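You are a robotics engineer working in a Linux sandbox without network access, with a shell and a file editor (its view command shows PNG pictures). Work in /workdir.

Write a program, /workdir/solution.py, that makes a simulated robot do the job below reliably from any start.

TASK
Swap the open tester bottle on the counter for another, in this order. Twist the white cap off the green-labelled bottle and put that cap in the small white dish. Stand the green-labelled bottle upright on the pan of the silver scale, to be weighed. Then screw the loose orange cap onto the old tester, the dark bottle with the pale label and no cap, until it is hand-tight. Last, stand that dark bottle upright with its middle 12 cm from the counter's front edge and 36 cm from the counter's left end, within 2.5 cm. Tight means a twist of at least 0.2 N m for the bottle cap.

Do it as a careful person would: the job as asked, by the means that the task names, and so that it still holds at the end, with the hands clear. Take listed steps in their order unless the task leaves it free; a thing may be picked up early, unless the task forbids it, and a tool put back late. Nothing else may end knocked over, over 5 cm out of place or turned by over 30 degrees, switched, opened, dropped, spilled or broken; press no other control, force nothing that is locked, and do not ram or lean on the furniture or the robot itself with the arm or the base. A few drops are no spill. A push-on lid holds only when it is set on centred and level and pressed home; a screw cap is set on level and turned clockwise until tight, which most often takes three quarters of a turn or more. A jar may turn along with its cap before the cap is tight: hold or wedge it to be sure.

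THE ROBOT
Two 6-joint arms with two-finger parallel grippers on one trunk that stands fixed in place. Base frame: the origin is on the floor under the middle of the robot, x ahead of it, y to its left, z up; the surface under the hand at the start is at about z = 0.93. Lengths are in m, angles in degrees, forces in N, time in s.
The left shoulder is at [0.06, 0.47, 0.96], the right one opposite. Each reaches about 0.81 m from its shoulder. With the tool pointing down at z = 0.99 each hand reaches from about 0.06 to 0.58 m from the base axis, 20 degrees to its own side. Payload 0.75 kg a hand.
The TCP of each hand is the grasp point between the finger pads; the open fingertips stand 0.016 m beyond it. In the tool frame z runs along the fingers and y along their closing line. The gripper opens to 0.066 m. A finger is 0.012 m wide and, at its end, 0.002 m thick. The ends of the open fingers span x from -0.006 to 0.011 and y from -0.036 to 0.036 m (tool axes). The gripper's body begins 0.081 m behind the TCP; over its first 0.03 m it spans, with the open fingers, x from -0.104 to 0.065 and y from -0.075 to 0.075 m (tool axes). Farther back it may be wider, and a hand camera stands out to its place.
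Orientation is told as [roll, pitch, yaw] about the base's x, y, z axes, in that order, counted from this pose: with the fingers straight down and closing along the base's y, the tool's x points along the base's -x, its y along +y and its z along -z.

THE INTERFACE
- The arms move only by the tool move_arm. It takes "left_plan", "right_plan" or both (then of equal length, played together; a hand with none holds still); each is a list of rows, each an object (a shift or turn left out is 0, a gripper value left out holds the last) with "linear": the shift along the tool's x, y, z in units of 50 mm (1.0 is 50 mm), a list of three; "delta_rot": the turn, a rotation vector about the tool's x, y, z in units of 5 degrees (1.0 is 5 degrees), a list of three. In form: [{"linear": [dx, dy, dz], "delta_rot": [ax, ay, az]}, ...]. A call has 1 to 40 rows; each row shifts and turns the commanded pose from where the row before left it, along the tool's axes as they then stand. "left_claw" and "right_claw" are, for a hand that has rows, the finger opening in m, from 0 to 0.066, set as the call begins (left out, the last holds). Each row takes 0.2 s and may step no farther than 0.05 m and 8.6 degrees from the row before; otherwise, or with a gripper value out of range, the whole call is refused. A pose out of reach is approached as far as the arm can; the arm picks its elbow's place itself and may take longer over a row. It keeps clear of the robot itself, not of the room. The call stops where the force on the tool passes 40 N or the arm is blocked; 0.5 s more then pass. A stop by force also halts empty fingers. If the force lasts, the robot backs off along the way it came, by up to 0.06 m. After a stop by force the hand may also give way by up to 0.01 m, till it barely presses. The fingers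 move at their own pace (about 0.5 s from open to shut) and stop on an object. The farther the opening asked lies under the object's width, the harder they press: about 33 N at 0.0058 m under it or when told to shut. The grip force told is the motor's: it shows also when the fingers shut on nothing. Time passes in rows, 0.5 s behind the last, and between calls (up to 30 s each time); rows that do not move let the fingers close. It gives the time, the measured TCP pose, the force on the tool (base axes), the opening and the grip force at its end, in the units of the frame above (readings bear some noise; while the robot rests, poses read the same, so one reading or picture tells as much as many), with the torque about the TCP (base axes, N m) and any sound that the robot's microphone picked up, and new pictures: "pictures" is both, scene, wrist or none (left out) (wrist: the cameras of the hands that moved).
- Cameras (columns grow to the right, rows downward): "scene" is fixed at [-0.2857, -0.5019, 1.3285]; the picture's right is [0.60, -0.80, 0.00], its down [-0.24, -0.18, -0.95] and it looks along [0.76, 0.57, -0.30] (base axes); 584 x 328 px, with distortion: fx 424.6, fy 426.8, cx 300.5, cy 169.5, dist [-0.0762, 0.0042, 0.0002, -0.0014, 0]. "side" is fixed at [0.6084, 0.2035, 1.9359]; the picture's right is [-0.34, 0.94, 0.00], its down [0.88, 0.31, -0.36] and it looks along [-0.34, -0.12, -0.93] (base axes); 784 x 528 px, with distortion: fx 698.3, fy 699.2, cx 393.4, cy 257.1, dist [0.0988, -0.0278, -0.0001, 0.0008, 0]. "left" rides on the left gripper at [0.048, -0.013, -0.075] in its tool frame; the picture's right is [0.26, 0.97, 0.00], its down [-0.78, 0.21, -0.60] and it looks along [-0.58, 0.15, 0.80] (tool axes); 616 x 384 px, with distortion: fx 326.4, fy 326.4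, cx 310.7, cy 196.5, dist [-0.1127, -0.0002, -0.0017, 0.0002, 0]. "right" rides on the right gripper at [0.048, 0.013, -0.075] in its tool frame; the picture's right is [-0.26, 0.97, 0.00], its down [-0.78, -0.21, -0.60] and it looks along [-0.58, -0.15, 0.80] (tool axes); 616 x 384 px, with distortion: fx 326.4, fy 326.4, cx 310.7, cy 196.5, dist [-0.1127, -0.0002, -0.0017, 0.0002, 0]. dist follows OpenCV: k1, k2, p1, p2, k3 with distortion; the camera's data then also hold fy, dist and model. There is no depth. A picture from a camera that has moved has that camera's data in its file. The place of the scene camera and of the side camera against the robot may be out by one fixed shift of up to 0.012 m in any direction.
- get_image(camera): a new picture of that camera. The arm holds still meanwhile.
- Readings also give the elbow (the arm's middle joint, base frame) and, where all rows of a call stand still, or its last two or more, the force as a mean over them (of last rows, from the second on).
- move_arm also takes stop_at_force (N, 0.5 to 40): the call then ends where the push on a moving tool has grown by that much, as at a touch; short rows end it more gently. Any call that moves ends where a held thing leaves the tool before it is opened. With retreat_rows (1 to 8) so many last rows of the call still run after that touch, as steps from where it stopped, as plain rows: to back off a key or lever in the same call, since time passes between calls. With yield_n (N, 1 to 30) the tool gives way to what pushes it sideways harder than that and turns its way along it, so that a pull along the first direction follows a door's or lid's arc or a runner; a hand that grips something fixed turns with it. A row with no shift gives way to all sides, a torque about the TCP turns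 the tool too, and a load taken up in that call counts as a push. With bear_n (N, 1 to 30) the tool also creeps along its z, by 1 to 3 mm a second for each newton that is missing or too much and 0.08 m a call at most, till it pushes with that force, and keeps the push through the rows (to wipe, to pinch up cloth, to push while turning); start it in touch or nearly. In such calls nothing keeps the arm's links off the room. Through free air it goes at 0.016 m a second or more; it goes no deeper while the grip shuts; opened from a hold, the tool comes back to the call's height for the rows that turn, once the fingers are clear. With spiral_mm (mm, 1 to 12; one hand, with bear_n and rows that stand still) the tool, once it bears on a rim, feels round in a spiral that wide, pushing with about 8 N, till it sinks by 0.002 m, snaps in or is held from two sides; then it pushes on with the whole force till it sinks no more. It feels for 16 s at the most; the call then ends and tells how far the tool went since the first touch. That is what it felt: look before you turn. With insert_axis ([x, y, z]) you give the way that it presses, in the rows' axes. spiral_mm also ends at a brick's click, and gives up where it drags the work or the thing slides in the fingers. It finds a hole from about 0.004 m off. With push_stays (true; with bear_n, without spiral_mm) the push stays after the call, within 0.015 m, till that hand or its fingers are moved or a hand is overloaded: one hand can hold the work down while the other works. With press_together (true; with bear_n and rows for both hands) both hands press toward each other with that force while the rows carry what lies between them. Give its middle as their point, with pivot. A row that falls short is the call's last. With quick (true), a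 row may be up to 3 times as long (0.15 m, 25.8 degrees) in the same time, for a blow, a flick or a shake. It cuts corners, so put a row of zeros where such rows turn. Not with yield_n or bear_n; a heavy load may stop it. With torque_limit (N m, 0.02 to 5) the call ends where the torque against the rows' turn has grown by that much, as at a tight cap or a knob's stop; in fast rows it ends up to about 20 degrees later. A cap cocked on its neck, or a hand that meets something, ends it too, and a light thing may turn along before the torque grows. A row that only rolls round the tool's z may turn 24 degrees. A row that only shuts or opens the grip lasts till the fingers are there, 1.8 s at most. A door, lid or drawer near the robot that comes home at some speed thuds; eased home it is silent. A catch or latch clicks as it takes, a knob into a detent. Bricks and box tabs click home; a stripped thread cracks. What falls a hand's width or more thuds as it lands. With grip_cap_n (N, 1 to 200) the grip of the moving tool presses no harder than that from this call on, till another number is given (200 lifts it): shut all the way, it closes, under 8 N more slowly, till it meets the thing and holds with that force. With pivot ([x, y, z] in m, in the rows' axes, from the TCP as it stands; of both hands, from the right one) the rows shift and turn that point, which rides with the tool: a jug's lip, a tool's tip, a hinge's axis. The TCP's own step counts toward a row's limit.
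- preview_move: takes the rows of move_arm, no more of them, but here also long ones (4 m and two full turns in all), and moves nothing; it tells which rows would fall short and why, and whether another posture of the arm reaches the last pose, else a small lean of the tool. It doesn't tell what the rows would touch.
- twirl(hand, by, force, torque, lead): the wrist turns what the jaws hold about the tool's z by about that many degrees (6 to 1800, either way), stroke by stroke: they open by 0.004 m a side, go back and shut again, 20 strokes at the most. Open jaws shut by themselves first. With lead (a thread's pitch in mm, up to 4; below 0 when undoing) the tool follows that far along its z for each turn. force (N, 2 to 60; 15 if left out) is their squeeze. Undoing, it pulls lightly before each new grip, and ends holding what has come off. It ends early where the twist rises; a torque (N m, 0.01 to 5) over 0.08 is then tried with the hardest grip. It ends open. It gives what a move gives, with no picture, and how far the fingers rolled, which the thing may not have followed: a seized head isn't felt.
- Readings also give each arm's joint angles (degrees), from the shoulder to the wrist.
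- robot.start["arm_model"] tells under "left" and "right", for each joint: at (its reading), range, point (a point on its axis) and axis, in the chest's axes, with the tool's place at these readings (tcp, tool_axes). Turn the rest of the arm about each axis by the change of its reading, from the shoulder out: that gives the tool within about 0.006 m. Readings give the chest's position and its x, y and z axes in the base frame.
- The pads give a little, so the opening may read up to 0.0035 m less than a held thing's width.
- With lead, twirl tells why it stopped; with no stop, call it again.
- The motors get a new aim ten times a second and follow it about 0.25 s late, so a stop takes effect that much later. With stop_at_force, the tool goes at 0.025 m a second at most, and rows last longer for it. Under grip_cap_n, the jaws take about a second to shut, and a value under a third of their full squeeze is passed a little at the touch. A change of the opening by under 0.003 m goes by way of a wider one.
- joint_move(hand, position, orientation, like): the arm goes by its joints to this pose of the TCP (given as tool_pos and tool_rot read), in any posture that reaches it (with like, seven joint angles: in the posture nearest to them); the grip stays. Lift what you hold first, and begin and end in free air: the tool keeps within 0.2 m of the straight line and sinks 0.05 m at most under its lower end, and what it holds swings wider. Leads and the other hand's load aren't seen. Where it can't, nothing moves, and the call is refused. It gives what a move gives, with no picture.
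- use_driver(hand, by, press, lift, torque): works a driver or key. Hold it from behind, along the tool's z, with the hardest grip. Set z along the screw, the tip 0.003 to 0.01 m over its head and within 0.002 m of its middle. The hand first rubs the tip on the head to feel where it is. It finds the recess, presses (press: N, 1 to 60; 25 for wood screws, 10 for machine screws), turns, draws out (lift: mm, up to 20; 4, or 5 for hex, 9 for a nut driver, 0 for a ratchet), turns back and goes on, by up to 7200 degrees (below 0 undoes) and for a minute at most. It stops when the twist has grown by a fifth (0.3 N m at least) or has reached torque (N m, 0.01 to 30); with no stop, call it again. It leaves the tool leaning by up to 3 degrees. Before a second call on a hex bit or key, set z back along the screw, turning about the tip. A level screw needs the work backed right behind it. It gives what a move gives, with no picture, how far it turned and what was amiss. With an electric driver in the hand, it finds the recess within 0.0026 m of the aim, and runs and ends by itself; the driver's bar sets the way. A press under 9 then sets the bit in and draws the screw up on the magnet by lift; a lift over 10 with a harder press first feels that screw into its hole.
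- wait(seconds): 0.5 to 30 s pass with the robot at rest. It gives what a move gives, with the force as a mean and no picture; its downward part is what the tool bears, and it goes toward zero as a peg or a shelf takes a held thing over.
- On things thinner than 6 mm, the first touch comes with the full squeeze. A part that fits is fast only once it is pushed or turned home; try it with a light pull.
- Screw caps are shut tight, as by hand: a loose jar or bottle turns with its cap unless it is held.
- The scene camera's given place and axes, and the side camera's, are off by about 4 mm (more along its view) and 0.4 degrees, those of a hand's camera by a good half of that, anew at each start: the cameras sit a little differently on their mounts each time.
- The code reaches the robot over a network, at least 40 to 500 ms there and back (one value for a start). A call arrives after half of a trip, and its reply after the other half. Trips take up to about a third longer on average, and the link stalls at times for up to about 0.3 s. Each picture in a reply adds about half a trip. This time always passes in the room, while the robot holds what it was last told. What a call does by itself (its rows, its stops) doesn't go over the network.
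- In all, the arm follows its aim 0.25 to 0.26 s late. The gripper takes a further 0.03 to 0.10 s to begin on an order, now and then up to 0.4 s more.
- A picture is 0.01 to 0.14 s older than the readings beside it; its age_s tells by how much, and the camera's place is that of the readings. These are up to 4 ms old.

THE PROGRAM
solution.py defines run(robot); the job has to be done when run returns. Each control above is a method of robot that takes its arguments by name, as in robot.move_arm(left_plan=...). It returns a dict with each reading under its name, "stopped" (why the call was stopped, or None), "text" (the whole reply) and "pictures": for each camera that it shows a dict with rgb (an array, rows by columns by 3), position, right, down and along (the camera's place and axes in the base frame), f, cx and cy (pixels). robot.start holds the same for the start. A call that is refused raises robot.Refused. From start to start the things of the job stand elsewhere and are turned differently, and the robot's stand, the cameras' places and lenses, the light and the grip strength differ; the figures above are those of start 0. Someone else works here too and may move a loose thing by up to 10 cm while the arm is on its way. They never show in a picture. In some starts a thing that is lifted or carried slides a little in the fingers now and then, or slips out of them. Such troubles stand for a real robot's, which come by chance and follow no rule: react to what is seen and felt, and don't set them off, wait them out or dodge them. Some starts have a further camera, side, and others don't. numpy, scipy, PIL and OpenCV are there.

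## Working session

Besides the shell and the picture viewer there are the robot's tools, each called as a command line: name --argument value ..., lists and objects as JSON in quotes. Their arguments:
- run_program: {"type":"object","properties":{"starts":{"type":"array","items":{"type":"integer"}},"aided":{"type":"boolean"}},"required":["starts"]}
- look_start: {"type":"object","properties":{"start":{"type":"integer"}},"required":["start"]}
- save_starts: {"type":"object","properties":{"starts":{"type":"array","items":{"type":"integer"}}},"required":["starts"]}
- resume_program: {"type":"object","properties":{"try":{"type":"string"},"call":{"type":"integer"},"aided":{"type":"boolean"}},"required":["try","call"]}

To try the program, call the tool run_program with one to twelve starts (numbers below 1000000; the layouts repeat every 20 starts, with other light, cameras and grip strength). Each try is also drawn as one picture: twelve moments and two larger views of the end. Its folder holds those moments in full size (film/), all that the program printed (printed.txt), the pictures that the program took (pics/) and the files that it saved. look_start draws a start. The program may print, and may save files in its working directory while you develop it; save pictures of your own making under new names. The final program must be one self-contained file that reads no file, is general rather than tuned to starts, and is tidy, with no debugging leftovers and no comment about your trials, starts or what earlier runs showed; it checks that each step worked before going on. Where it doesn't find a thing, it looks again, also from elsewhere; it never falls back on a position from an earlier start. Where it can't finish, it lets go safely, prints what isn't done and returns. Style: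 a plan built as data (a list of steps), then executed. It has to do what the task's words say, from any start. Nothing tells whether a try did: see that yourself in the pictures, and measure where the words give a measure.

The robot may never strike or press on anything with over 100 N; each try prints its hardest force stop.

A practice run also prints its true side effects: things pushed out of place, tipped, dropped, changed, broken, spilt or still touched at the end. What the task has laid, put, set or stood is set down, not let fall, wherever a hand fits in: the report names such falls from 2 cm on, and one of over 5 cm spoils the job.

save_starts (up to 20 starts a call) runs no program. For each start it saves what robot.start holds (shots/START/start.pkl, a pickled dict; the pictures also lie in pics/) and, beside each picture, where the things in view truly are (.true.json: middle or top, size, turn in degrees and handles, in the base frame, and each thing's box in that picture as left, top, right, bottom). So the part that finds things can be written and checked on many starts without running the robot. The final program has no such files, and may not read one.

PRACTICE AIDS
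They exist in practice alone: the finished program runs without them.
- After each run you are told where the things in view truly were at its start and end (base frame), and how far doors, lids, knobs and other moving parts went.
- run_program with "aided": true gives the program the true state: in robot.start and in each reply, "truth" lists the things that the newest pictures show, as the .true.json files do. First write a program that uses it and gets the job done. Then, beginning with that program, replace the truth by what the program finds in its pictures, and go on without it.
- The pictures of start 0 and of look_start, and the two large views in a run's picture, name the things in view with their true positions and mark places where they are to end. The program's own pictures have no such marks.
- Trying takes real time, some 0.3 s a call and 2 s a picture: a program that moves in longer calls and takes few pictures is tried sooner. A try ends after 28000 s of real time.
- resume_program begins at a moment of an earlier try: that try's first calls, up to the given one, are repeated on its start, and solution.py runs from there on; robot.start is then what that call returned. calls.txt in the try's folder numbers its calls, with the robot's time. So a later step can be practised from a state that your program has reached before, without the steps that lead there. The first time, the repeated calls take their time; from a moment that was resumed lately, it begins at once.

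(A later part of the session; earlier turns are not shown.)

View /workdir/v/a.png

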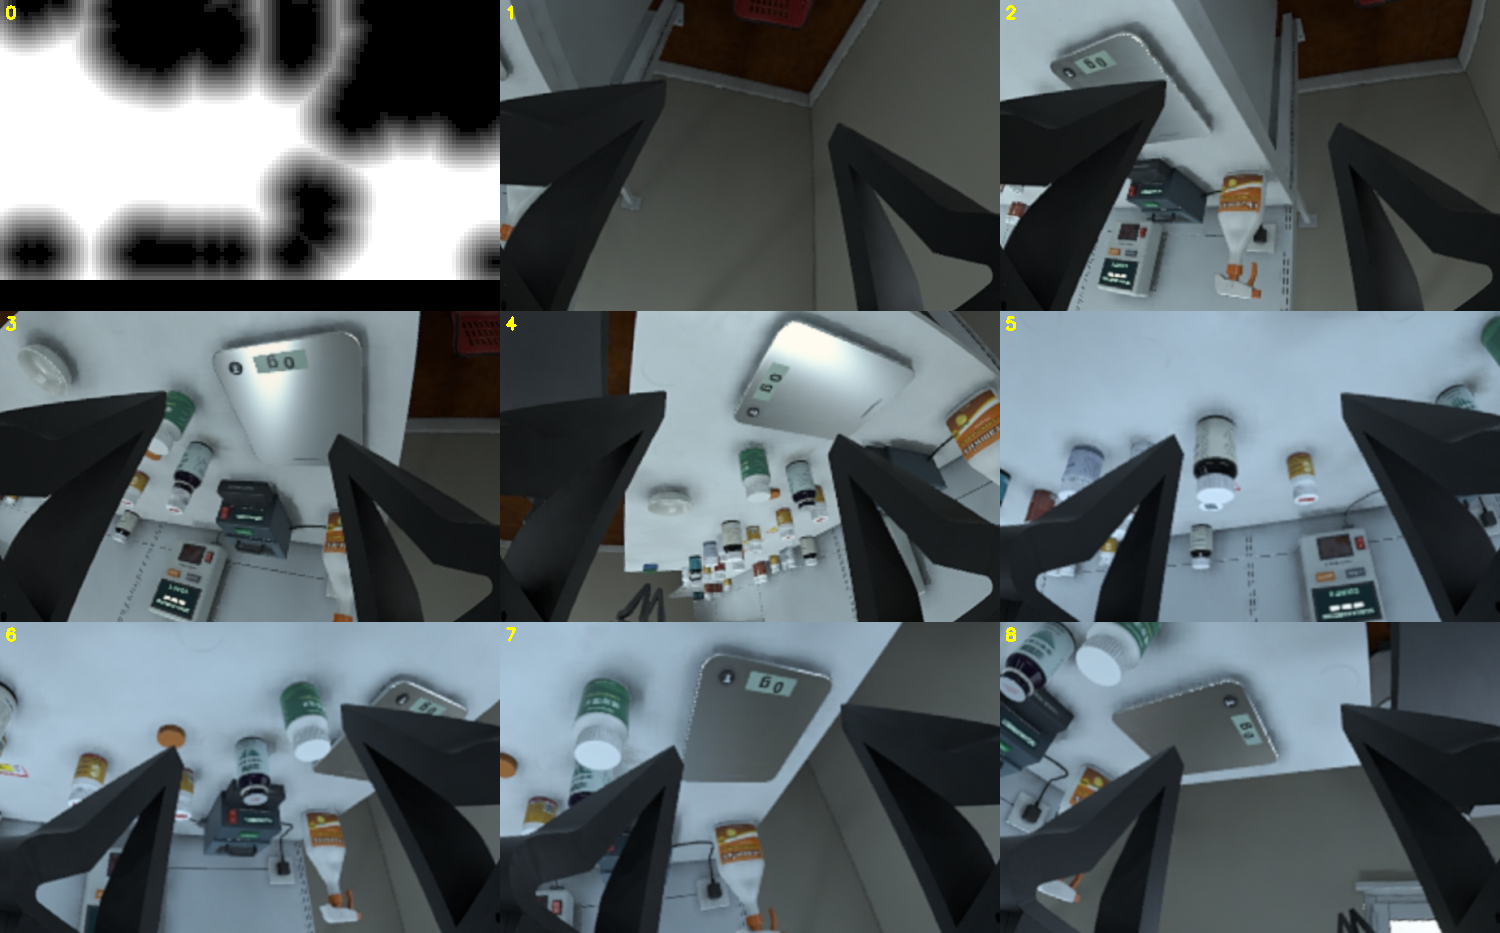

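```bash
cd /workdir && ls && wc -l src/*.py && cat src/a_head.py src/b_shapes.py
```

```text
dev
pics
runs
shots
solution.py
src
start0
v
   73 src/a_head.py
  240 src/b_shapes.py
  292 src/c_est.py
  256 src/d_arm.py
  295 src/e_world.py
  265 src/f_hands.py
  321 src/g_job.py
 1742 total
"""Swap the tester bottle: uncap and weigh the green bottle, cap the dark one and stand it in its place.

One hand holds a bottle from the side while the other turns its cap from above. The arms' readings are
off by some degrees, so the outlines of the things, of the counter and of the fingers are fitted to
every picture, and one least-squares estimate gives both their places and the arms' true poses.
Lengths are in m and angles in radians, unless a name or a call says degrees.
"""
from dataclasses import dataclass, field, replace
from typing import Callable

import cv2
import numpy as np
from scipy.ndimage import binary_closing, distance_transform_edt, maximum_filter1d
from scipy.spatial.distance import cdist
from scipy.spatial.transform import Rotation

COUNTER_Z = 0.93
GOAL_FROM_FRONT, GOAL_FROM_LEFT = 0.12, 0.36
DEG = np.pi / 180
EX, EY, EZ = np.eye(3)
TOOL_DOWN = np.diag([-1.0, 1.0, -1.0])


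class Trouble(Exception):
    """A step did not work out."""


def turn(vector):
    return cv2.Rodrigues(np.asarray(vector, float))[0]


def turn_of(matrix):
    return Rotation.from_matrix(matrix).as_rotvec()


def norm(vector):
    return np.linalg.norm(vector, axis=-1)


def unit(vector):
    return vector / np.maximum(norm(vector), 1e-12)[..., None]


def squared_up(matrix):
    u, _, v = np.linalg.svd(matrix)
    return u @ v


def composed(outer, inner):
    """Poses are (axes, origin); `inner` is given in the axes of `outer`."""
    return outer[0] @ inner[0], outer[1] + outer[0] @ inner[1]


def seen_from(outer, pose):
    return outer[0].T @ pose[0], (pose[1] - outer[1]) @ outer[0]


def bearing(vector):
    return np.arctan2(vector[1], vector[0])


def level(angle):
    """The level unit vector(s) at that bearing."""
    return np.stack([np.cos(angle), np.sin(angle), np.zeros_like(angle)], -1)


def wrapped(angle):
    return (angle + np.pi) % (2 * np.pi) - np.pi


def apart(a, b):
    """The level distance between two points."""
    return norm((np.asarray(a) - b)[..., :2])


# ---------------------------------------------------------------- what the things look like

LIGHT, GREEN, WARM = range(3)  # picture channels: brightness, green less red, red less blue
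EDGE = np.dtype([("at", float, 3), ("along", float, 3), ("out", float, 3), ("channel", int), ("step", float), ("signed", bool)])
NO_EDGE = np.zeros(0, EDGE)
STEEP = 74  # degrees: a wall seen from higher up than this shows no edges


def edge_points(at, along, out, channel, step, signed=True):
    """Outline points. Going the way of `out`, the channel changes by about `step`."""
    points = np.zeros(len(at), EDGE)
    points["at"], points["along"], points["out"] = at, along, out
    points["channel"], points["step"], points["signed"] = channel, step, signed
    return points


def straight(a, b, out, channel, step, count, signed=True):
    a, b = np.array(a, float), np.array(b, float)
    return edge_points(np.linspace(a, b, count), unit(b - a), out, channel, step, signed)


def arc(middle, radius, angles, out, channel, step, signed=True):
    radial = level(angles)
    return edge_points(middle + radius * radial, level(angles + np.pi / 2), radial if out is None else out,
                       channel, step, signed)


@dataclass
class Ring:
    """An edge round a body's axis, which shows from between two elevations (degrees).

    Of a "near" ring the side toward the eye shows, and its step is counted upward. Of a "far" one the
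    other side shows, of a "whole" one both, and their steps are counted outward.
    """
    part: str
    z: float
    radius: float
    channel: int
    step: float
    views: tuple = (-90, STEEP)
    signed: bool = True

    def outline(self, eye):
        facing, distance = bearing(eye), norm(eye[:2])
        half = np.arccos(min(self.radius / distance, 1))
        if not self.views[0] <= np.degrees(np.arctan2(eye[2] - self.z, max(distance - self.radius, 0))) <= self.views[1]:
            return NO_EDGE
        middle, span, count, out = {"near": (0, 0.85 * half, 14, EZ), "far": (np.pi, 0.93 * (np.pi - half), 20, None),
                                    "whole": (np.pi, 0.97 * np.pi, 26 + int(self.radius / 0.002), None)}[self.part]
        angles = facing + middle + np.linspace(-span, span, count)
        return arc(self.z * EZ, self.radius, angles, out, self.channel, self.step, self.signed)


@dataclass
class Shape:
    """A body of revolution about its z axis, with its foot at the origin.

    profile: (z, radius) of the body.
    walls: (z from, z to, radius, channel, step) of silhouettes.
    marks: outline points that do not depend on the view.
    noise: how well the outline is known, in pixels.
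    seat: (z, half x, half y) of the place on it where another thing can rest.
    """
    profile: list = field(default_factory=list)
    rings: list = field(default_factory=list)
    walls: list = field(default_factory=list)
    marks: list = field(default_factory=list)
    noise: float = 1.2
    seat: tuple = ()

    @property
    def height(self):
        return self.profile[-1][0]

    @property
    def radius(self):
        return max(r for _, r in self.profile)

    @property
    def tall(self):
        return self.height > 2 * self.radius

    def topped(self, other, z):
        """This shape with another one on it at that height."""
        return Shape([p for p in self.profile if p[0] < z] + [(z + a, r) for a, r in other.profile],
                     self.rings + [replace(ring, z=ring.z + z) for ring in other.rings],
                     self.walls + [(z + a, z + b, *rest) for a, b, *rest in other.walls])

    def holds(self, points, margin=0.0006):
        if not self.profile:
            return np.zeros(points.shape[:-1], bool)
        zs, radii = np.transpose(self.profile)
        z = points[..., 2]
        return (z > margin) & (z < zs[-1] - margin) & (norm(points[..., :2]) < np.interp(z, zs, radii) - margin)

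    def skin(self):
        """Points on the body, for telling how near it comes to others."""
        return np.vstack([z * EZ + r * level(np.linspace(0, 2 * np.pi, 12, endpoint=False)) for z, r in self.profile])

    def gap(self, points):
        """How far the nearest of these points is from the body."""
        zs = np.linspace(0, self.height, 12)
        beside = np.maximum(norm(points[:, None, :2]) - np.interp(zs, *np.transpose(self.profile)), 0)
        return np.hypot(beside, points[:, 2:] - zs).min()

    def outline(self, eye):
        """The outline seen from `eye`, both in the shape's own axes."""
        parts, distance = [NO_EDGE, *self.marks] + [ring.outline(eye) for ring in self.rings], norm(eye[:2])
        for low, high, radius, channel, step in self.walls:
            if distance > radius and np.arctan2(eye[2] - high, distance - radius) < STEEP * DEG:
                count = 2 + int((high - low) / 0.005)
                parts += [straight(radius * side + low * EZ, radius * side + high * EZ, side, channel, step, count)
                          for side in level(bearing(eye) + np.array([-1, 1]) * np.arccos(radius / distance))]
        return np.concatenate(parts)


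def rectangle(middle, half_x, half_y, channel, step, count, signed=True, part=0.8):
    sides = [(EX * half_x, EY * half_y), (-EX * half_x, EY * half_y), (EY * half_y, EX * half_x), (-EY * half_y, EX * half_x)]
    return [straight(middle + out - part * along, middle + out + part * along, unit(out), channel, step, count, signed)
            for out, along in sides]


BELOW, ABOVE, OVERHEAD = (-90, 0), (8, STEEP), (STEEP, 90)

WHITE_CAP = Shape([(0, 0.0205), (0.018, 0.0205)], [Ring("whole", 0.0174, 0.0204, LIGHT, 0.07, (8, 90), signed=False)])
GREEN_BODY = Shape([(0, 0.024), (0.003, 0.026), (0.060, 0.026), (0.068, 0.017), (0.088, 0.017)],
                   [Ring("near", 0.0033, 0.0257, GREEN, 0.13), Ring("near", 0.0575, 0.0256, GREEN, -0.15)],
                   [(0.006, 0.054, 0.026, GREEN, -0.09)], seat=(0.080, 0.012, 0.012))
WHITE_CAP_Z = 0.074
GREEN_CAPPED = GREEN_BODY.topped(WHITE_CAP, WHITE_CAP_Z)

ORANGE_CAP = Shape([(0, 0.0203), (0.0125, 0.0203)],
                   [Ring("near", 0.0008, 0.0200, WARM, 0.22, ABOVE), Ring("far", 0.0121, 0.0201, WARM, -0.27, ABOVE),
                    Ring("whole", 0.0121, 0.0201, WARM, -0.22, OVERHEAD),
                    Ring("near", 0.0, 0.0195, WARM, 0.13, BELOW), Ring("near", 0.0119, 0.0197, WARM, -0.25, BELOW)],
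                   [(0.003, 0.010, 0.0200, WARM, -0.22)])
# The dark bottle: its label's two edges and the white flange under its thread; open, the flange's top and the pale seal.
DARK_BODY = Shape([(0, 0.024), (0.003, 0.0253), (0.072, 0.0253), (0.083, 0.017), (0.097, 0.017)],
                  [Ring("near", 0.0045, 0.0251, LIGHT, 0.3), Ring("near", 0.0667, 0.0253, LIGHT, -0.4, (-90, 82)),
                   Ring("near", 0.0838, 0.0197, LIGHT, 0.35, (-90, 82)), Ring("near", 0.0859, 0.0198, LIGHT, -0.28, BELOW)],
                  [(0.068, 0.072, 0.0251, LIGHT, 0.4), (0.008, 0.061, 0.0253, GREEN, -0.035)])
DARK_OPEN = Shape(DARK_BODY.profile,
                  DARK_BODY.rings + [Ring("near", 0.0862, 0.0169, LIGHT, -0.35, (8, 65)), Ring("near", 0.0964, 0.0172, LIGHT, 0.35, (8, 65)),
                                     Ring("far", 0.0966, 0.0172, LIGHT, -0.15, (8, 90)), Ring("near", 0.0966, 0.0166, LIGHT, 0.12, BELOW)],
                  DARK_BODY.walls, seat=(0.093, 0.012, 0.012))
ORANGE_CAP_Z = 0.0885
DARK_CAPPED = DARK_BODY.topped(ORANGE_CAP, ORANGE_CAP_Z)


class Bowl(Shape):
    def holds(self, points, margin=0.0006):
        """What lies in it is in plain view."""
        return np.zeros(points.shape[:-1], bool)


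DISH_FLOOR = 0.007
DISH = Bowl([(0, 0.028), (0.012, 0.040), (0.034, 0.0495)], [Ring("whole", 0.034, 0.0495, WARM, -0.04, (8, 90))],
            noise=3.5, seat=(DISH_FLOOR, 0.035, 0.035))


class Scale(Shape):
    def gap(self, points):
        return norm(np.maximum(np.c_[abs(points[:, :2]) - SCALE_HALF, points[:, 2] - SCALE_TOP], 0)).min()


SCALE_TOP, SCALE_HALF, PAN_MIDDLE = 0.018, np.array([0.110, 0.085]), np.array([0.018, 0, 0.018])
TARE_AT = np.array([-0.086, -0.055, 0.0194])
TARE_RING = np.linspace(0, 2 * np.pi, 14, endpoint=False)
TARE_KEY = Shape(marks=[arc(TARE_AT * EZ, 0.009, TARE_RING, None, LIGHT, 0.3)])
SCALE = Scale(marks=[arc(TARE_AT, 0.009, TARE_RING, None, LIGHT, 0.3),
                     *rectangle(np.array([-0.0865, 0, SCALE_TOP]), 0.012, 0.030, GREEN, -0.06, 4),
                     *rectangle(SCALE_TOP * EZ, *(SCALE_HALF - 0.001), LIGHT, 0.12, 10, signed=False)],
              noise=2.5, seat=(SCALE_TOP, *SCALE_HALF))

# The counter's origin is its front left corner; its top lies ahead and to the right of that.
FRONT_EDGE = straight((0, -0.01, 0), (0, -0.9, 0), -EX, LIGHT, -0.4, 60)
LEFT_EDGE = straight((0.01, 0, 0), (0.5, 0, 0), EY, LIGHT, -0.4, 40)


CELL = 0.008
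CELLS = np.stack(np.meshgrid(np.arange(0, 0.56, CELL), np.arange(0, -1.0, -CELL), [0.0], indexing="ij"), -1)[:, :, 0]
CLUTTER_HEIGHT = 0.12


class Counter(Shape):
    """The counter's edges, and for each cell of its top the room up to whatever else stands there."""
    bare = (CELLS[..., 0] < 0.03) | (CELLS[..., 1] > -0.03)
    room = np.ones(bare.shape)

    def gap(self, points):
        cells = np.clip(np.round(points[:, :2] * [1, -1] / CELL).astype(int), 0, np.array(self.room.shape) - 1)
        return np.hypot(self.room[cells[:, 0], cells[:, 1]], np.maximum(points[:, 2] - CLUTTER_HEIGHT, 0)).min()

    def outline(self, eye):
        """An edge counts only where its face, which would pass for it, is turned away."""
        return np.concatenate([NO_EDGE] + [FRONT_EDGE] * int(eye[0] > -0.02) + [LEFT_EDGE] * int(eye[1] < 0.02))


def block_points(*spans):
    return np.stack(np.meshgrid(*(np.linspace(a, b, 2 + int((b - a) / 0.025)) for a, b in spans)), -1).reshape(-1, 3)


# The gripper's body in the tool's axes: the rail, the hand camera, the block opposite to it and the wrist.
HAND_BODY = np.vstack([block_points((-0.025, 0.025), (-0.075, 0.075), (-0.105, -0.081)),
                       block_points((0.04, 0.065), (-0.02, 0.02), (-0.095, -0.072)),
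                       block_points((-0.11, -0.062), (-0.022, 0.022), (-0.124, -0.1)),
                       block_points((-0.036, 0.036), (-0.036, 0.036), (-0.2, -0.126))])


class Fingers(Shape):
    """Both fingers at an opening, in the tool's axes."""
    Z = [-0.085, -0.066, -0.058, -0.045, 0.0155]
    BACK = [-0.025, -0.025, -0.028, -0.023, -0.001]
    FRONT = [0.022, 0.026, 0.033, 0.023, 0.0085]
    INNER = [0.006, 0.006, 0.005, 0.004, 0.0]
    OUTER = [0.030, 0.028, 0.027, 0.027, 0.002]

    def __init__(self, opening):
        super().__init__()
        self.half = opening / 2
        for side in (-1, 1):
            def at(x, y, z):
                return x, side * (y + self.half), z
            self.marks += [straight(at(-0.00235, 0.00014, 0.012), at(-0.01954, 0.00488, -0.035), -EX, LIGHT, 0.5, 12),
                           straight(at(0.00918, 0.00358, 0.012), at(0.01402, 0.01370, -0.012), side * EY, LIGHT, 0.5, 8),
                           straight(at(0.0, -0.00015, 0.01544), at(0.006, -0.00015, 0.01544), EZ, LIGHT, 0.5, 4)]

    def skin(self):
        """Points on the fingers' backs and on the gripper's body."""
        zs = np.linspace(-0.066, self.Z[-1], 7)
        back, front, outer = (np.interp(zs, self.Z, v) for v in (self.BACK, self.FRONT, self.OUTER))
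        return np.vstack([HAND_BODY] + [np.c_[x, side * (outer + self.half), zs] for x in (back, front) for side in (-1, 1)])

    def holds(self, points, margin=0.0006):
        x, y, z = points[..., 0], abs(points[..., 1]) - self.half, points[..., 2]
        back, front, inner, outer = (np.interp(z, self.Z, v) for v in (self.BACK, self.FRONT, self.INNER, self.OUTER))
        return ((z > self.Z[0]) & (z < self.Z[-1] - margin) & (x > back + margin) & (x < front - margin)
                & (y > inner + margin) & (y < outer - margin))
```

```bash
cd /workdir && cat src/e_world.py
```

```text
# ---------------------------------------------------------------- the things and where they are

UPRIGHT = np.eye(3)
SEARCH_MIDDLE, SEARCH_REACH = np.array([0.48, 0, COUNTER_Z]), np.array([0.27, 0.6])
# Spreads of a pose's turn and shift: standing, lying anyhow on the counter, and as one uncalibrated picture shows it.
STANDING = [0.001, 0.001, 0, 0.01, 0.01, 0.0002]
FLAT = [0, 0, 0.05, 0.01, 0.01, 0]
ROUGH = [0.04] * 3 + [0.005] * 3
# The same in the tool's axes, of a thing that has just been gripped and of one that has been carried.
GRIPPED = [0.01, 0.01, 0.01, 0.001, 0.0005, 0.001]
SLIDING = [0.02, 0.05, 0.02, 0.002, 0.0005, 0.002]


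class Thing:
    """A thing's shape and its place, which is either in the room or in a hand."""

    def __init__(self, name, shape, belief, spreads=STANDING, bearers=()):
        self.name, self.shape, self.belief, self.spreads, self.bearers = name, shape, belief, spreads, bearers
        self.base = self.arm = self.grasp = None
        self.seen = self.lost = self.lifted = False

    def put(self, pose, spreads=None, arm=None):
        """Start anew from this pose: in the base frame or, with an arm, in its tool's axes."""
        if self.arm:
            self.arm.load = None
        self.base, self.arm = Frame(self.belief, *pose, self.belief.add(spreads or self.spreads)), arm
        if arm:
            arm.load = self

    def put_in_hand(self, arm, pose, spreads):
        """Start anew from this pose in the base frame, moved to the middle between the fingers."""
        axes, origin = seen_from(arm.pose(), pose)
        self.put((axes, origin - EY * (origin - (origin @ axes[:, 2]) * axes[:, 2])), spreads, arm)

    def seats(self):
        """The things that could bear it."""
        return [other for other in self.bearers if other.base and other.shape.seat]

    def beneath(self, point):
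        """What it would rest on at that point, if not on the counter."""
        return [other for other in self.seats() if (abs(other.within(point)[:2]) < other.shape.seat[1:]).all()]

    def floor(self, point):
        return max((other.at[2] + other.shape.seat[0] for other in self.beneath(point)), default=COUNTER_Z)

    def stand(self):
        """Take it to stand upright on whatever is under it."""
        self.put((UPRIGHT, np.r_[self.at[:2], self.floor(self.at)]))
        self.lifted = False

    def merge(self):
        """A cap on its bottle counts as part of that."""
        self.put(self.pose())
        self.base = None

    def rests_at(self, point, within):
        return not self.arm and not self.lost and apart(self.at, point) < within

    def frame(self):
        return self.base.within(self.arm.hand()) if self.arm else self.base

    def pose(self):
        return composed(self.arm.pose(), self.base.local()) if self.arm else self.base.local()

    @property
    def at(self):
        return self.pose()[1]

    def point(self, local):
        axes, origin = self.pose()
        return origin + local @ axes.T

    def within(self, points):
        """Points of the room in the thing's own axes."""
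        return seen_from(self.pose(), (UPRIGHT, points))[1]


class World:
    """What the hands' cameras have shown of the things and the arms."""

    def __init__(self, robot):
        self.belief, self.arms = Belief(), []
        self.arms += [Arm(robot, name, self.belief, self.arms) for name in ("left", "right")]
        self.counter = Thing("counter", Counter(), self.belief, FLAT)
        self.scale = Thing("scale", SCALE, self.belief, FLAT)
        self.dish = Thing("dish", DISH, self.belief)
        self.green = Thing("green-labelled bottle", GREEN_CAPPED, self.belief, bearers=[self.scale])
        self.dark = Thing("dark bottle", DARK_OPEN, self.belief, bearers=[self.scale])
        self.white = Thing("white cap", WHITE_CAP, self.belief, bearers=[self.scale, self.dish, self.green, self.dark])
        self.orange = Thing("orange cap", ORANGE_CAP, self.belief, bearers=self.white.bearers)

    @property
    def things(self):
        """The things whose places are known."""
        every = self.green, self.dark, self.white, self.orange, self.dish, self.scale, self.counter
        return [thing for thing in every if thing.base]

    def pictures(self, *arms):
        reply = arms[0].call("move_arm", pictures="wrist", **{arm.name + "_plan": [STILL] for arm in arms})
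        return [self.picture(arm, reply["pictures"][arm.name]) for arm in arms]

    def picture(self, arm, shot):
        """Empty, wide open fingers show how the camera sits on the hand; what they cover is left out."""
        hand, fingers = arm.hand(), Fingers(arm.opening)
        picture = Picture(shot, arm.camera.within(hand))
        if not self.counter.base:
            sighting = Sighting(picture, fingers, "fingers", hand, masked=False)
            sighting.snap(picture.nudged(fingers, hand.pose(), [0.005] * 3, masked=False), [0.004] * 3 + [0.003] * 3)
            if sighting.sure:
                self.belief.fit([sighting], 2, keep=True)
        picture.mask(fingers, hand.pose())
        return picture

    def block(self, picture):
        """Tell the picture what may hide what."""
        picture.solids = [(thing.name, thing.shape, thing.pose()) for thing in self.things]
        picture.solids += [("hand", Fingers(arm.opening), arm.pose()) for arm in self.arms if picture.frame.parent.arm is not arm]

    def sight(self, picture, thing, reach):
        """Look for a thing close to where it should be."""
        sighting, pose = Sighting(picture, thing.shape, thing.name, thing.frame()), thing.frame().pose()
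        if thing is self.counter:
            return sighting.snap(pose, [0.01] * 3 + [0.004] * 3, (8, 4, 2))
        reach = [0.005] * 3 if thing.arm else [reach, reach, 0.005]
        return sighting.snap(picture.nudged(thing.shape, pose, reach, thing.name), ROUGH)

    def sightings(self, pictures, reach):
        for picture in pictures:
            self.block(picture)
        every = [self.sight(picture, thing, reach) for picture in pictures for thing in self.things]
        return [sighting for sighting in every if sighting.sure]

    def refit(self, sightings, tolerances=(6, 2)):
        for tolerance in tolerances:
            self.belief.fit(sightings, tolerance)

    def candidates(self, picture, thing, middle, reach):
        """Fitted sightings of the best places for a thing in one picture: on the counter, or on what could bear it."""
        self.block(picture)
        shape = TARE_KEY if thing is self.scale else thing.shape
        regions = [(np.r_[middle[:2], COUNTER_Z], reach)]
        regions += [(other.point(other.shape.seat[0] * EZ), np.full(2, max(other.shape.seat[1:]))) for other in thing.seats()]
        places = [place for middle, reach in regions for place in picture.search(shape, (UPRIGHT, middle), reach, thing.name)[:3]]
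        found = [Sighting(picture, shape, thing.name).snap(pose, ROUGH) for score, pose in places
                 if score > 0.15 and abs(thing.floor(pose[1]) - pose[1][2]) < 0.002]
        if thing is self.scale:
            found = [self.scale_around(key) for key in found if key.quality > 0.4]
        return [sighting for sighting in found if sighting.sure]

    def scale_around(self, key):
        """Turn the scale's outline about its tare key till it fits."""
        poses = [(axes, key.pose[1] - axes @ (TARE_AT * [1, 1, 0])) for axes in map(turn, np.outer(np.arange(180), 2 * DEG * EZ))]
        points = SCALE.outline(EZ)
        pose = max(poses, key=lambda p: key.picture.scores(points, p, np.zeros((1, 3)))[0])
        return Sighting(key.picture, SCALE, self.scale.name).snap(pose, ROUGH, (8, 5, 3, 2))

    def find(self, thing, pictures, middle=SEARCH_MIDDLE, reach=SEARCH_REACH, agree=0.03, proof=0.25):
        """Put the thing where most pictures agree on it; gives their sightings, none if it doesn't show."""
        found = [self.candidates(picture, thing, middle, reach) for picture in pictures]

        def backers(sighting):
            near = ([s for s in own if apart(s.pose[1], sighting.pose[1]) < agree] for own in found)
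            return [max(own, key=lambda s: s.weight) for own in near if own]

        best = max((backers(s) for own in found for s in own), key=lambda b: sum(s.weight for s in b), default=[])
        if sum(s.quality - 0.35 for s in best) < proof:
            return []
        axes, origin = max(best, key=lambda s: s.weight).pose
        thing.put((turn(EZ * bearing(axes[:, 0])), np.r_[origin[:2], thing.floor(origin)]),
                  np.add(thing.spreads, [0, 0, 0, agree, agree, 0]).tolist())
        for sighting in best:
            sighting.frame = thing.frame()
        return best

    def find_counter(self, pictures):
        """Slide each of the two edges over the pictures: the front one before the things, the left one beside them."""
        places = np.array([thing.at for thing in self.things])
        nearest, leftmost = places[:, 0].min(), places[:, 1].max()
        corner = np.array([nearest, leftmost, COUNTER_Z])
        for edge, way, span in (FRONT_EDGE, -EX, 0.35), (LEFT_EDGE, EY, 0.5):
            shifts = np.outer(np.arange(0.03, span, 0.0015), way)
            total = np.zeros(len(shifts))
            for picture in pictures:
                inside = (corner + shifts - picture.frame.pose()[1]) @ way > -0.02
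                total += inside * picture.scores(edge, (UPRIGHT, corner), shifts)
            if total.max() < 0.3:
                return False
            corner = corner + shifts[total.argmax()]
        self.counter.put((UPRIGHT, corner))
        return True

    def take_stock(self, pictures):
        """Find what is still missing in all pictures so far; gives the things that don't show."""
        sightings = self.sightings(pictures, 0.025)
        self.refit(sightings)
        wanted = self.green, self.dark, self.orange, self.dish, self.scale
        for thing in wanted:
            if not thing.base:
                sightings += self.find(thing, pictures, agree=0.07 if len(self.things) < 2 else 0.04)
                self.refit(sightings, (30, 8, 2))
        if self.things:
            self.refit(self.sightings(pictures, 0.02))
            if not self.counter.base:
                self.find_counter(pictures)
        return [thing for thing in (*wanted, self.counter) if not thing.base]

    def chart(self, pictures):
        """Take every cell that no picture from high up has shown bare, and that no known thing explains, for an obstacle."""
        top, cells = self.counter.shape, self.counter.point(CELLS)
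        known = [picture.plain(cells) for picture in pictures if picture.frame.pose()[1][2] > COUNTER_Z + 0.24]
        if known:
            known += [apart(cells, thing.at) < thing.shape.radius + 0.03 for thing in self.things
                      if thing.shape.profile and not thing.lifted]
            known.append((abs(self.scale.within(cells)[..., :2]) < SCALE_HALF + 0.03).all(2))
            top.bare = top.bare | np.any(known, 0)
            top.room = distance_transform_edt(binary_closing(top.bare, iterations=2) | top.bare) * CELL

    def keep(self, sightings):
        """Make these sightings part of the belief."""
        self.refit(sightings)
        self.belief.fit([sighting.match(3) for sighting in sightings], 1.2, keep=True)

    def find_in_hand(self, thing, pictures):
        """See how a lifted thing sits now: it may have slid down, and swung about the fingers' closing line."""
        (tool, tcp), (axes, origin), slide = thing.arm.pose(), thing.pose(), 0.15 * thing.shape.height

        def tries(swings):
            poses = [(swing @ axes, tcp + swing @ (origin - tcp) - slide * EZ) for swing in map(turn, np.outer(swings, tool[:, 1]))]
            return [Sighting(picture, thing.shape, thing.name).snap(
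                picture.nudged(thing.shape, pose, [0.006, 0.006, slide + 0.004], thing.name), ROUGH)
                for picture in pictures for pose in poses]

        for picture in pictures:
            self.block(picture)
        before = [self.sight(picture, thing, 0) for picture in pictures]
        after = tries([0])
        if max(sighting.quality for sighting in before + after) < 0.5:
            after += tries(np.array([-16, -8, 8, 16]) * DEG)
        best = max((sighting for sighting in after if sighting.sure), key=lambda s: s.weight, default=None)
        if best and norm(best.pose[1] - origin) > 0.004 and best.weight > 1.25 * max(sighting.weight for sighting in before):
            thing.put_in_hand(thing.arm, best.pose, SLIDING)
        else:
            thing.put(thing.base.local(), SLIDING, thing.arm)

    def look(self, *arms):
        """Bring the belief up to date with new pictures. A thing that no longer fits its place gets a new one."""
        pictures = self.pictures(*arms)
        for arm in arms:
            if arm.load and arm.load.lifted:
                self.find_in_hand(arm.load, pictures)
        sightings = self.sightings(pictures, 0.012)
        self.refit(sightings)
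        for thing in self.things:
            own = [sighting for sighting in sightings if sighting.name == thing.name]
            thing.seen = bool(own)
            if own and not thing.arm and thing is not self.counter and min(s.misfit() for s in own) > 2.5:
                thing.put(thing.pose())
                for sighting in own:
                    sighting.frame = thing.frame()
        self.keep(sightings)
        self.chart(pictures)
        return pictures

    def trace(self, thing, pictures):
        """If the last look didn't show a thing where it was, search its pictures round that place."""
        if not thing.seen and not thing.arm:
            sightings = self.find(thing, pictures, thing.at, np.full(2, 0.22 if thing is self.scale else 0.12), proof=0.15)
            thing.seen = bool(sightings)
            self.keep(sightings)

    def shows(self, thing, pictures):
        self.trace(thing, pictures)
        thing.lost = not thing.seen and not thing.arm
        return not thing.lost

    def locate(self, thing, *arms):
        return self.shows(thing, self.look(*arms))

    def gap(self, points, but=(), arm=None):
        """How near these points come to the other things and, if they are an arm's, to the other hand."""
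        gaps = [thing.shape.gap(thing.within(points)) for thing in self.things if thing not in but]
        return min(gaps + [cdist(points, other.skin()).min() for other in self.arms if arm and other is not arm and other.load])

    def spots(self, depth):
        """Points on the counter, up to that far from its front edge."""
        return [self.counter.point(np.array([x, -y, 0])) for x in np.arange(0.06, depth, 0.02) for y in np.arange(0.06, 0.9, 0.02)]

    def free_spot(self, thing, merit):
        """The best of the spots that leave room round the thing."""
        for spot in sorted(self.spots(0.36), key=merit, reverse=True):
            if self.gap(thing.shape.skin() + spot, [thing]) > 0.04:
                return spot
        raise Trouble(f"there is no free spot for the {thing.name}")
```

```bash
cd /workdir && cat src/g_job.py
```

```text
# ---------------------------------------------------------------- the job

# Survey views: degrees inward of straight ahead, distance of the point looked at, spin of the hand in degrees.
FIRST_VIEWS = [(3, 0.42, 0), (35, 0.48, 0), (58, 0.62, 25), (55, 0.55, -30)]
MORE_VIEWS = [(-15, 0.45, 0), (20, 0.6, 20), (45, 0.7, 0), (70, 0.65, 0)]
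STROKE = 90 * DEG
THREAD_RISE = 0.0045  # how far a cap rises from tight to free
CAP_WIDTH = 0.041
WHITE_GRIP_Z, ORANGE_GRIP_Z = 0.097, 0.107  # the twister's TCP above the bottle's foot
TIGHT = 0.33  # N m beyond the drag of a free turn: the 0.2 asked for, with a margin for the reading's noise
LEAST_TURN = 170 * DEG  # a cap that binds sooner than this sits cocked


class Job:
    """The actions and checks that the plan is made of. The twister turns the caps, the holder holds the bottles."""

    def __init__(self, robot):
        self.world = World(robot)
        self.twister = self.holder = None
        self.surveyed = self.tight = False
        self.turned, self.felt = 0.0, []

    def views(self, views):
        pictures = []
        make_room(self.world)
        for arm in self.world.arms:
            for degrees, out, spin in views:
                travel(arm, spun(view_stance(arm, inward(arm, degrees, out)), -np.sign(arm.shoulder[1]) * spin * DEG))
                pictures += self.world.pictures(arm)
            park(arm)
        return pictures

    def survey(self):
        world, pictures = self.world, []
        for views in FIRST_VIEWS, MORE_VIEWS:
            pictures += self.views(views)
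            missing = world.take_stock(pictures)
            if not missing:
                world.keep(world.sightings(pictures, 0.012))
                world.chart(pictures)
                self.surveyed = True
                return
        raise Trouble("not found: " + ", ".join(thing.name for thing in missing))

    def lost_things(self):
        return [thing for thing in self.world.things if thing.lost]

    def find_again(self):
        world, thing = self.world, self.lost_things()[0]
        if not seek(world, thing):
            sightings = world.find(thing, self.views(FIRST_VIEWS))
            if not sightings:
                raise Trouble(f"the {thing.name} is not to be seen")
            world.keep(sightings)
            thing.lost = False

    def goal(self):
        return self.world.counter.point(np.array([GOAL_FROM_FRONT, -GOAL_FROM_LEFT, 0]))

    def pan(self):
        return self.world.scale.point(PAN_MIDDLE)

    def dish_floor(self):
        return self.world.dish.point(DISH_FLOOR * EZ)

    def work_room(self, bottle, spot, twister, holder, slack=0.0):
        """The room at a spot where one hand reaches a cap from straight above and the other its bottle from the side."""
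        near, far = apart(spot, twister.shoulder), apart(spot, holder.shoulder)
        if not (0.3 - slack < near < 0.475 + slack and 0.56 - slack < far < 0.72 + slack):
            return -1.0
        return min(self.world.gap(side_grasp(holder, bottle.shape).skin(spot), [bottle]),
                   self.world.gap(bottle.shape.skin() + spot, [bottle]) - 0.02)

    def at_work(self, bottle):
        if bottle.arm:
            return bottle.arm is self.holder and bottle.grasp.tilt == SIDE_TILT
        return bool(self.twister) and self.work_room(bottle, bottle.at, self.twister, self.holder, 0.012) > 0.008

    def bring_to_work(self, bottle, other):
        """Stand a bottle where both hands can work on it, with `other` on the twister's side."""
        world = self.world

        def merit(option):
            spot, twister, holder = option
            stretch = abs(apart(spot, twister.shoulder) - 0.44) + abs(apart(spot, holder.shoulder) - 0.64)
            return min(self.work_room(bottle, *option), 0.04) - 0.1 * stretch - 0.05 * apart(other.at, twister.shoulder)

        spots = [spot for spot in world.spots(0.21) if bottle is world.green or apart(spot, self.goal()) > 0.06]
        spot, self.twister, self.holder = max(((spot, *arms) for spot in spots for arms in (world.arms, world.arms[::-1])), key=merit)
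        if self.work_room(bottle, spot, self.twister, self.holder) < 0.008:
            raise Trouble("there is no free spot that both hands reach")
        move(world, bottle, spot)

    def hold(self, bottle):
        watch(self.twister, bottle.at)
        take(self.world, bottle, side_grasp(self.holder, bottle.shape), self.twister)
        self.holder.rest(0.003)

    def cap_grasp(self, bottle, height, way):
        """The twister's grasp at the start of a stroke; `way` is 1 to tighten and -1 to undo.

        In the middle of a stroke its small camera, not its rail or block, is toward the holding hand.
        """
        spin = wrapped(bearing(bottle.at - self.twister.shoulder) - bearing(bottle.at - self.holder.shoulder))
        limit = self.twister.limits[5, 1] - STROKE / 2 - 12 * DEG
        return Grasp(self.twister, height, np.zeros(3), CAP_WIDTH, 0, np.clip(spin, -limit, limit) - way * STROKE / 2, 0.06)

    def spin_to(self, spin):
        go(self.twister, spun(self.twister.stance(), spin), learn=False)

    def regrip(self, bottle, grasp, cap):
        arm = grasp.arm
        arm.set_claw(grasp.width + 0.012)
        arm.follow(grasp.stance(bottle.at))
        arm.settle(grasp.stance(bottle.at), 0.0018, 3)
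        if not close_on(arm, grasp.width):
            draw_back(arm, grasp.hover)
            raise Trouble(f"the fingers lost the {cap.name}")

    def comes_off(self, bottle, cap, cap_z):
        """Pull lightly: a free cap lets the twister rise and leaves the holder behind. It is then the twister's load."""
        twister, holder = self.twister, self.holder
        stance, held_at = twister.stance(), holder.stance()[2]
        axes, origin = seen_from(twister.pose(), (UPRIGHT, bottle.point((cap_z + THREAD_RISE) * EZ)))
        twister.follow(shifted(stance, 0.012 * EZ), pace=0.004, learn=False)
        if (twister.stance()[2] - stance[2]) - (holder.stance()[2] - held_at) < 0.006:
            twister.follow(stance, pace=0.004, learn=False)
            return False
        cap.put((axes, origin * EZ), SLIDING, twister)
        cap.grasp, cap.lifted = Grasp(twister, 0, origin * EZ, CAP_WIDTH, 0, hover=0.06), True
        bottle.shape = GREEN_BODY if bottle is self.world.green else DARK_OPEN
        return True

    def undo(self, bottle, cap, cap_z, grips, first_pull):
        """Unscrew a cap, with the TCP at these heights stroke by stroke, till it is in the twister's hand."""
        for count, height in enumerate(grips, 1):
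            grasp = self.cap_grasp(bottle, height, -1)
            self.regrip(bottle, grasp, cap)
            self.spin_to(grasp.spin - STROKE)
            if count >= first_pull and self.comes_off(bottle, cap, cap_z):
                return
        draw_back(self.twister, grasp.hover)
        raise Trouble(f"the {cap.name} does not come off")

    def uncap(self):
        """The fingers go up with the cap, so that they will stay clear of the dish's floor."""
        world, bottle = self.world, self.world.green
        approach(world, bottle, self.cap_grasp(bottle, WHITE_GRIP_Z, -1))
        self.undo(bottle, world.white, WHITE_CAP_Z, WHITE_GRIP_Z + 0.0011 * np.minimum(np.arange(12), 5), 6)

    def cap_to_dish(self):
        world, cap, arm = self.world, self.world.white, self.world.white.arm
        if not arm or cap.grasp.tilt:
            return move(world, cap, self.dish_floor())
        stances = [arm.bringing(cap.base.local()[1], self.dish_floor(), tilt, spin)
                   for tilt in np.arange(0, 36, 3) * DEG for spin in np.arange(-90, 91, 30) * DEG]
        stances = [stance for stance in stances if arm.spare(shifted(stance, 0.05 * EZ)) > SPARE]
        if not stances:
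            return put_aside(world, cap)
        best = max(stances, key=lambda s: min(world.gap(arm.skin(s), [cap, world.dish], arm), 0.03) - 0.1 * s[TILT] - 0.002 * abs(s[SPIN]))
        lay(world, arm, self.dish_floor(), *best[TILT:], above=0.045)

    def stand(self, bottle, place):
        """Stand a bottle at a place: by the holder if that has it and can, else by a grasp from above."""
        world, arm, grasp = self.world, bottle.arm, bottle.grasp
        if arm and grasp.tilt == SIDE_TILT:
            if grasp.reaches(place) and arm.wrist_bend(grasp.stance(place + 0.03 * EZ)) < -4 * DEG \
                    and world.gap(grasp.skin(place), [bottle, *bottle.beneath(place)]) > 0.012:
                watch(self.twister, place)
                return lay(world, arm, place, grasp.tilt, grasp.spin, self.twister)
            park(self.twister)
            put_aside(world, bottle)
        move(world, bottle, place)

    def cap_room(self, spot):
        """The room that the twister has to take the loose cap there from straight above, beyond the held bottle."""
        world, grasp = self.world, top_grasp(self.twister, ORANGE_CAP, 0)
        if not grasp.reaches(spot) or apart(spot, world.dark.at) < 0.1 \
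                or apart(spot, self.holder.shoulder) < apart(world.dark.at, self.holder.shoulder):
            return -1.0
        return min(world.gap(grasp.skin(spot), [world.orange]), world.gap(ORANGE_CAP.skin() + spot, [world.orange]))

    def cap_at_hand(self):
        cap = self.world.orange
        if cap.arm:
            return cap.arm is self.twister and cap.grasp.tilt == 0
        return self.cap_room(cap.at) > 0.006

    def fetch_cap(self):
        world, cap = self.world, self.world.orange
        spots = [spot for spot in world.spots(0.36) if 0.35 < apart(spot, self.twister.shoulder) < 0.49 and apart(spot, world.dark.at) > 0.13]
        make_room(world, but=cap.arm or self.twister)
        move(world, cap, max(spots, key=lambda spot: min(self.cap_room(spot), 0.025) - 0.05 * apart(spot, cap.at)))

    def set_cap_on(self):
        world, arm, cap, bottle = self.world, self.twister, self.world.orange, self.world.dark
        if not cap.arm:
            take(world, cap, top_grasp(arm, cap.shape, 0))
        spin = self.cap_grasp(bottle, ORANGE_GRIP_Z, 1).spin

        def neck(height=0.0):
            return bottle.point((bottle.shape.height + height) * EZ)

        def over_neck(height):
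            return arm.bringing(cap.base.local()[1], neck(height), 0, spin)

        carry(world, arm, neck(), 0, spin, above=0.025)
        for height in 0.015, 0.008:
            go(arm, over_neck(height), pace=0.008)
            world.look(arm, self.holder)
        arm.settle(over_neck(0.005), 0.0012, 6)
        check(arm)
        for radius in 0, 0.002, 0.0035, 0.005:  # a cap that stays on the rim is rubbed round till it drops
            pressed = over_neck(-0.011)
            circle = [shifted(pressed, radius * way) for way in level(np.linspace(0, 2 * np.pi, 9))] if radius else []
            go(arm, pressed, *circle, pressed, pace=0.003, learn=False)
            world.look(arm, self.holder)
            if apart(cap.at, neck()) < 0.004 and cap.at[2] < neck(-0.002)[2]:
                cap.merge()
                bottle.shape, self.turned = DARK_CAPPED, 0.0
                return
        raise Trouble("the orange cap did not sink onto the neck")

    def tighten(self):
        """Turn stroke by stroke, feeling the twist after every few degrees."""
        world, arm, bottle = self.world, self.twister, self.world.dark
        grasp = self.cap_grasp(bottle, ORANGE_GRIP_Z, 1)
        if arm.miss(grasp.stance(bottle.at)) > 0.02:
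            approach(world, bottle, grasp)
            self.regrip(bottle, grasp, world.orange)
        twist = 0.0
        for count in range(1, 13):
            angle = 0.0
            while angle < STROKE - DEG and twist < TIGHT:
                angle = min(angle + (15 if twist < TIGHT / 4 else 5) * DEG, STROKE)
                self.spin_to(grasp.spin + angle)
                self.felt.append(arm.moment[2])
                twist = max(arm.moment[2] - np.clip(np.median(self.felt), 0.07, 0.2), 0.9 * twist)
            self.turned += angle
            if twist >= TIGHT and self.turned < LEAST_TURN:
                self.undo(bottle, world.orange, ORANGE_CAP_Z, [ORANGE_GRIP_Z] * 8, 2)
                raise Trouble("the orange cap sat cocked on the neck")
            if twist >= TIGHT:
                self.tight = True
                return draw_back(arm, grasp.hover)
            if count >= 8 and twist < TIGHT / 3 and self.comes_off(bottle, world.orange, ORANGE_CAP_Z):
                raise Trouble("the orange cap did not catch the thread")
            self.regrip(bottle, grasp, world.orange)
        draw_back(arm, grasp.hover)
        raise Trouble("the orange cap does not get tight")

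    def let_go_safely(self):
        for arm in self.twister, *self.world.arms:
            try:
                if arm and arm.load:
                    put_aside(self.world, arm.load)
                elif arm and arm.opening < OPEN - 0.003:
                    draw_back(arm, 0.05)
                if arm:
                    park(arm)
            except Trouble as trouble:
                print(f"While letting go: {trouble}.")


# ---------------------------------------------------------------- the plan

@dataclass
class Step:
    name: str
    act: Callable
    done: Callable
    tries: int = 5


def make_plan(job):
    """The steps in their order. The first one that is not done comes next, so a mishap leads back to what mends it."""
    world = job.world
    green, dark, white, orange = world.green, world.dark, world.white, world.orange

    def opened():
        return green.shape is GREEN_BODY

    def cap_is_on():
        return dark.shape is DARK_CAPPED

    return [
        Step("find the things and the counter's corner", job.survey, lambda: job.surveyed, 2),
        Step("see where a thing has got to", job.find_again, lambda: not job.lost_things(), 12),
        Step("bring the green-labelled bottle between the hands", lambda: job.bring_to_work(green, world.dish),
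             lambda: opened() or job.at_work(green)),
        Step("hold the green-labelled bottle", lambda: job.hold(green), lambda: opened() or green.arm),
        Step("twist the white cap off", job.uncap, opened),
        Step("put the white cap in the dish", job.cap_to_dish, lambda: white.rests_at(job.dish_floor(), 0.033)),
        Step("stand the green-labelled bottle on the pan", lambda: job.stand(green, job.pan()), lambda: green.rests_at(job.pan(), 0.02)),
        Step("bring the dark bottle between the hands", lambda: job.bring_to_work(dark, orange if orange.base else dark),
             lambda: job.tight or job.at_work(dark)),
        Step("bring the orange cap within reach", job.fetch_cap, lambda: cap_is_on() or job.cap_at_hand()),
        Step("hold the dark bottle", lambda: job.hold(dark), lambda: job.tight or dark.arm),
        Step("set the orange cap on the dark bottle", job.set_cap_on, cap_is_on, 7),
        Step("screw the orange cap tight", job.tighten, lambda: job.tight),
        Step("stand the dark bottle in its place", lambda: job.stand(dark, job.goal()), lambda: dark.rests_at(job.goal(), 0.012)),
        Step("take the hands clear", lambda: make_room(world), lambda: all(map(parked, world.arms))),
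    ]


def run(robot):
    job = Job(robot)
    plan = make_plan(job)
    while step := next((step for step in plan if not step.done()), None):
        if not step.tries:
            job.let_go_safely()
            print("Not done: " + "; ".join(later.name for later in plan[plan.index(step):]) + ".")
            return
        step.tries -= 1
        try:
            step.act()
        except Trouble as trouble:
            print(f"Trouble with '{step.name}': {trouble}.")
    print("Done.")
```

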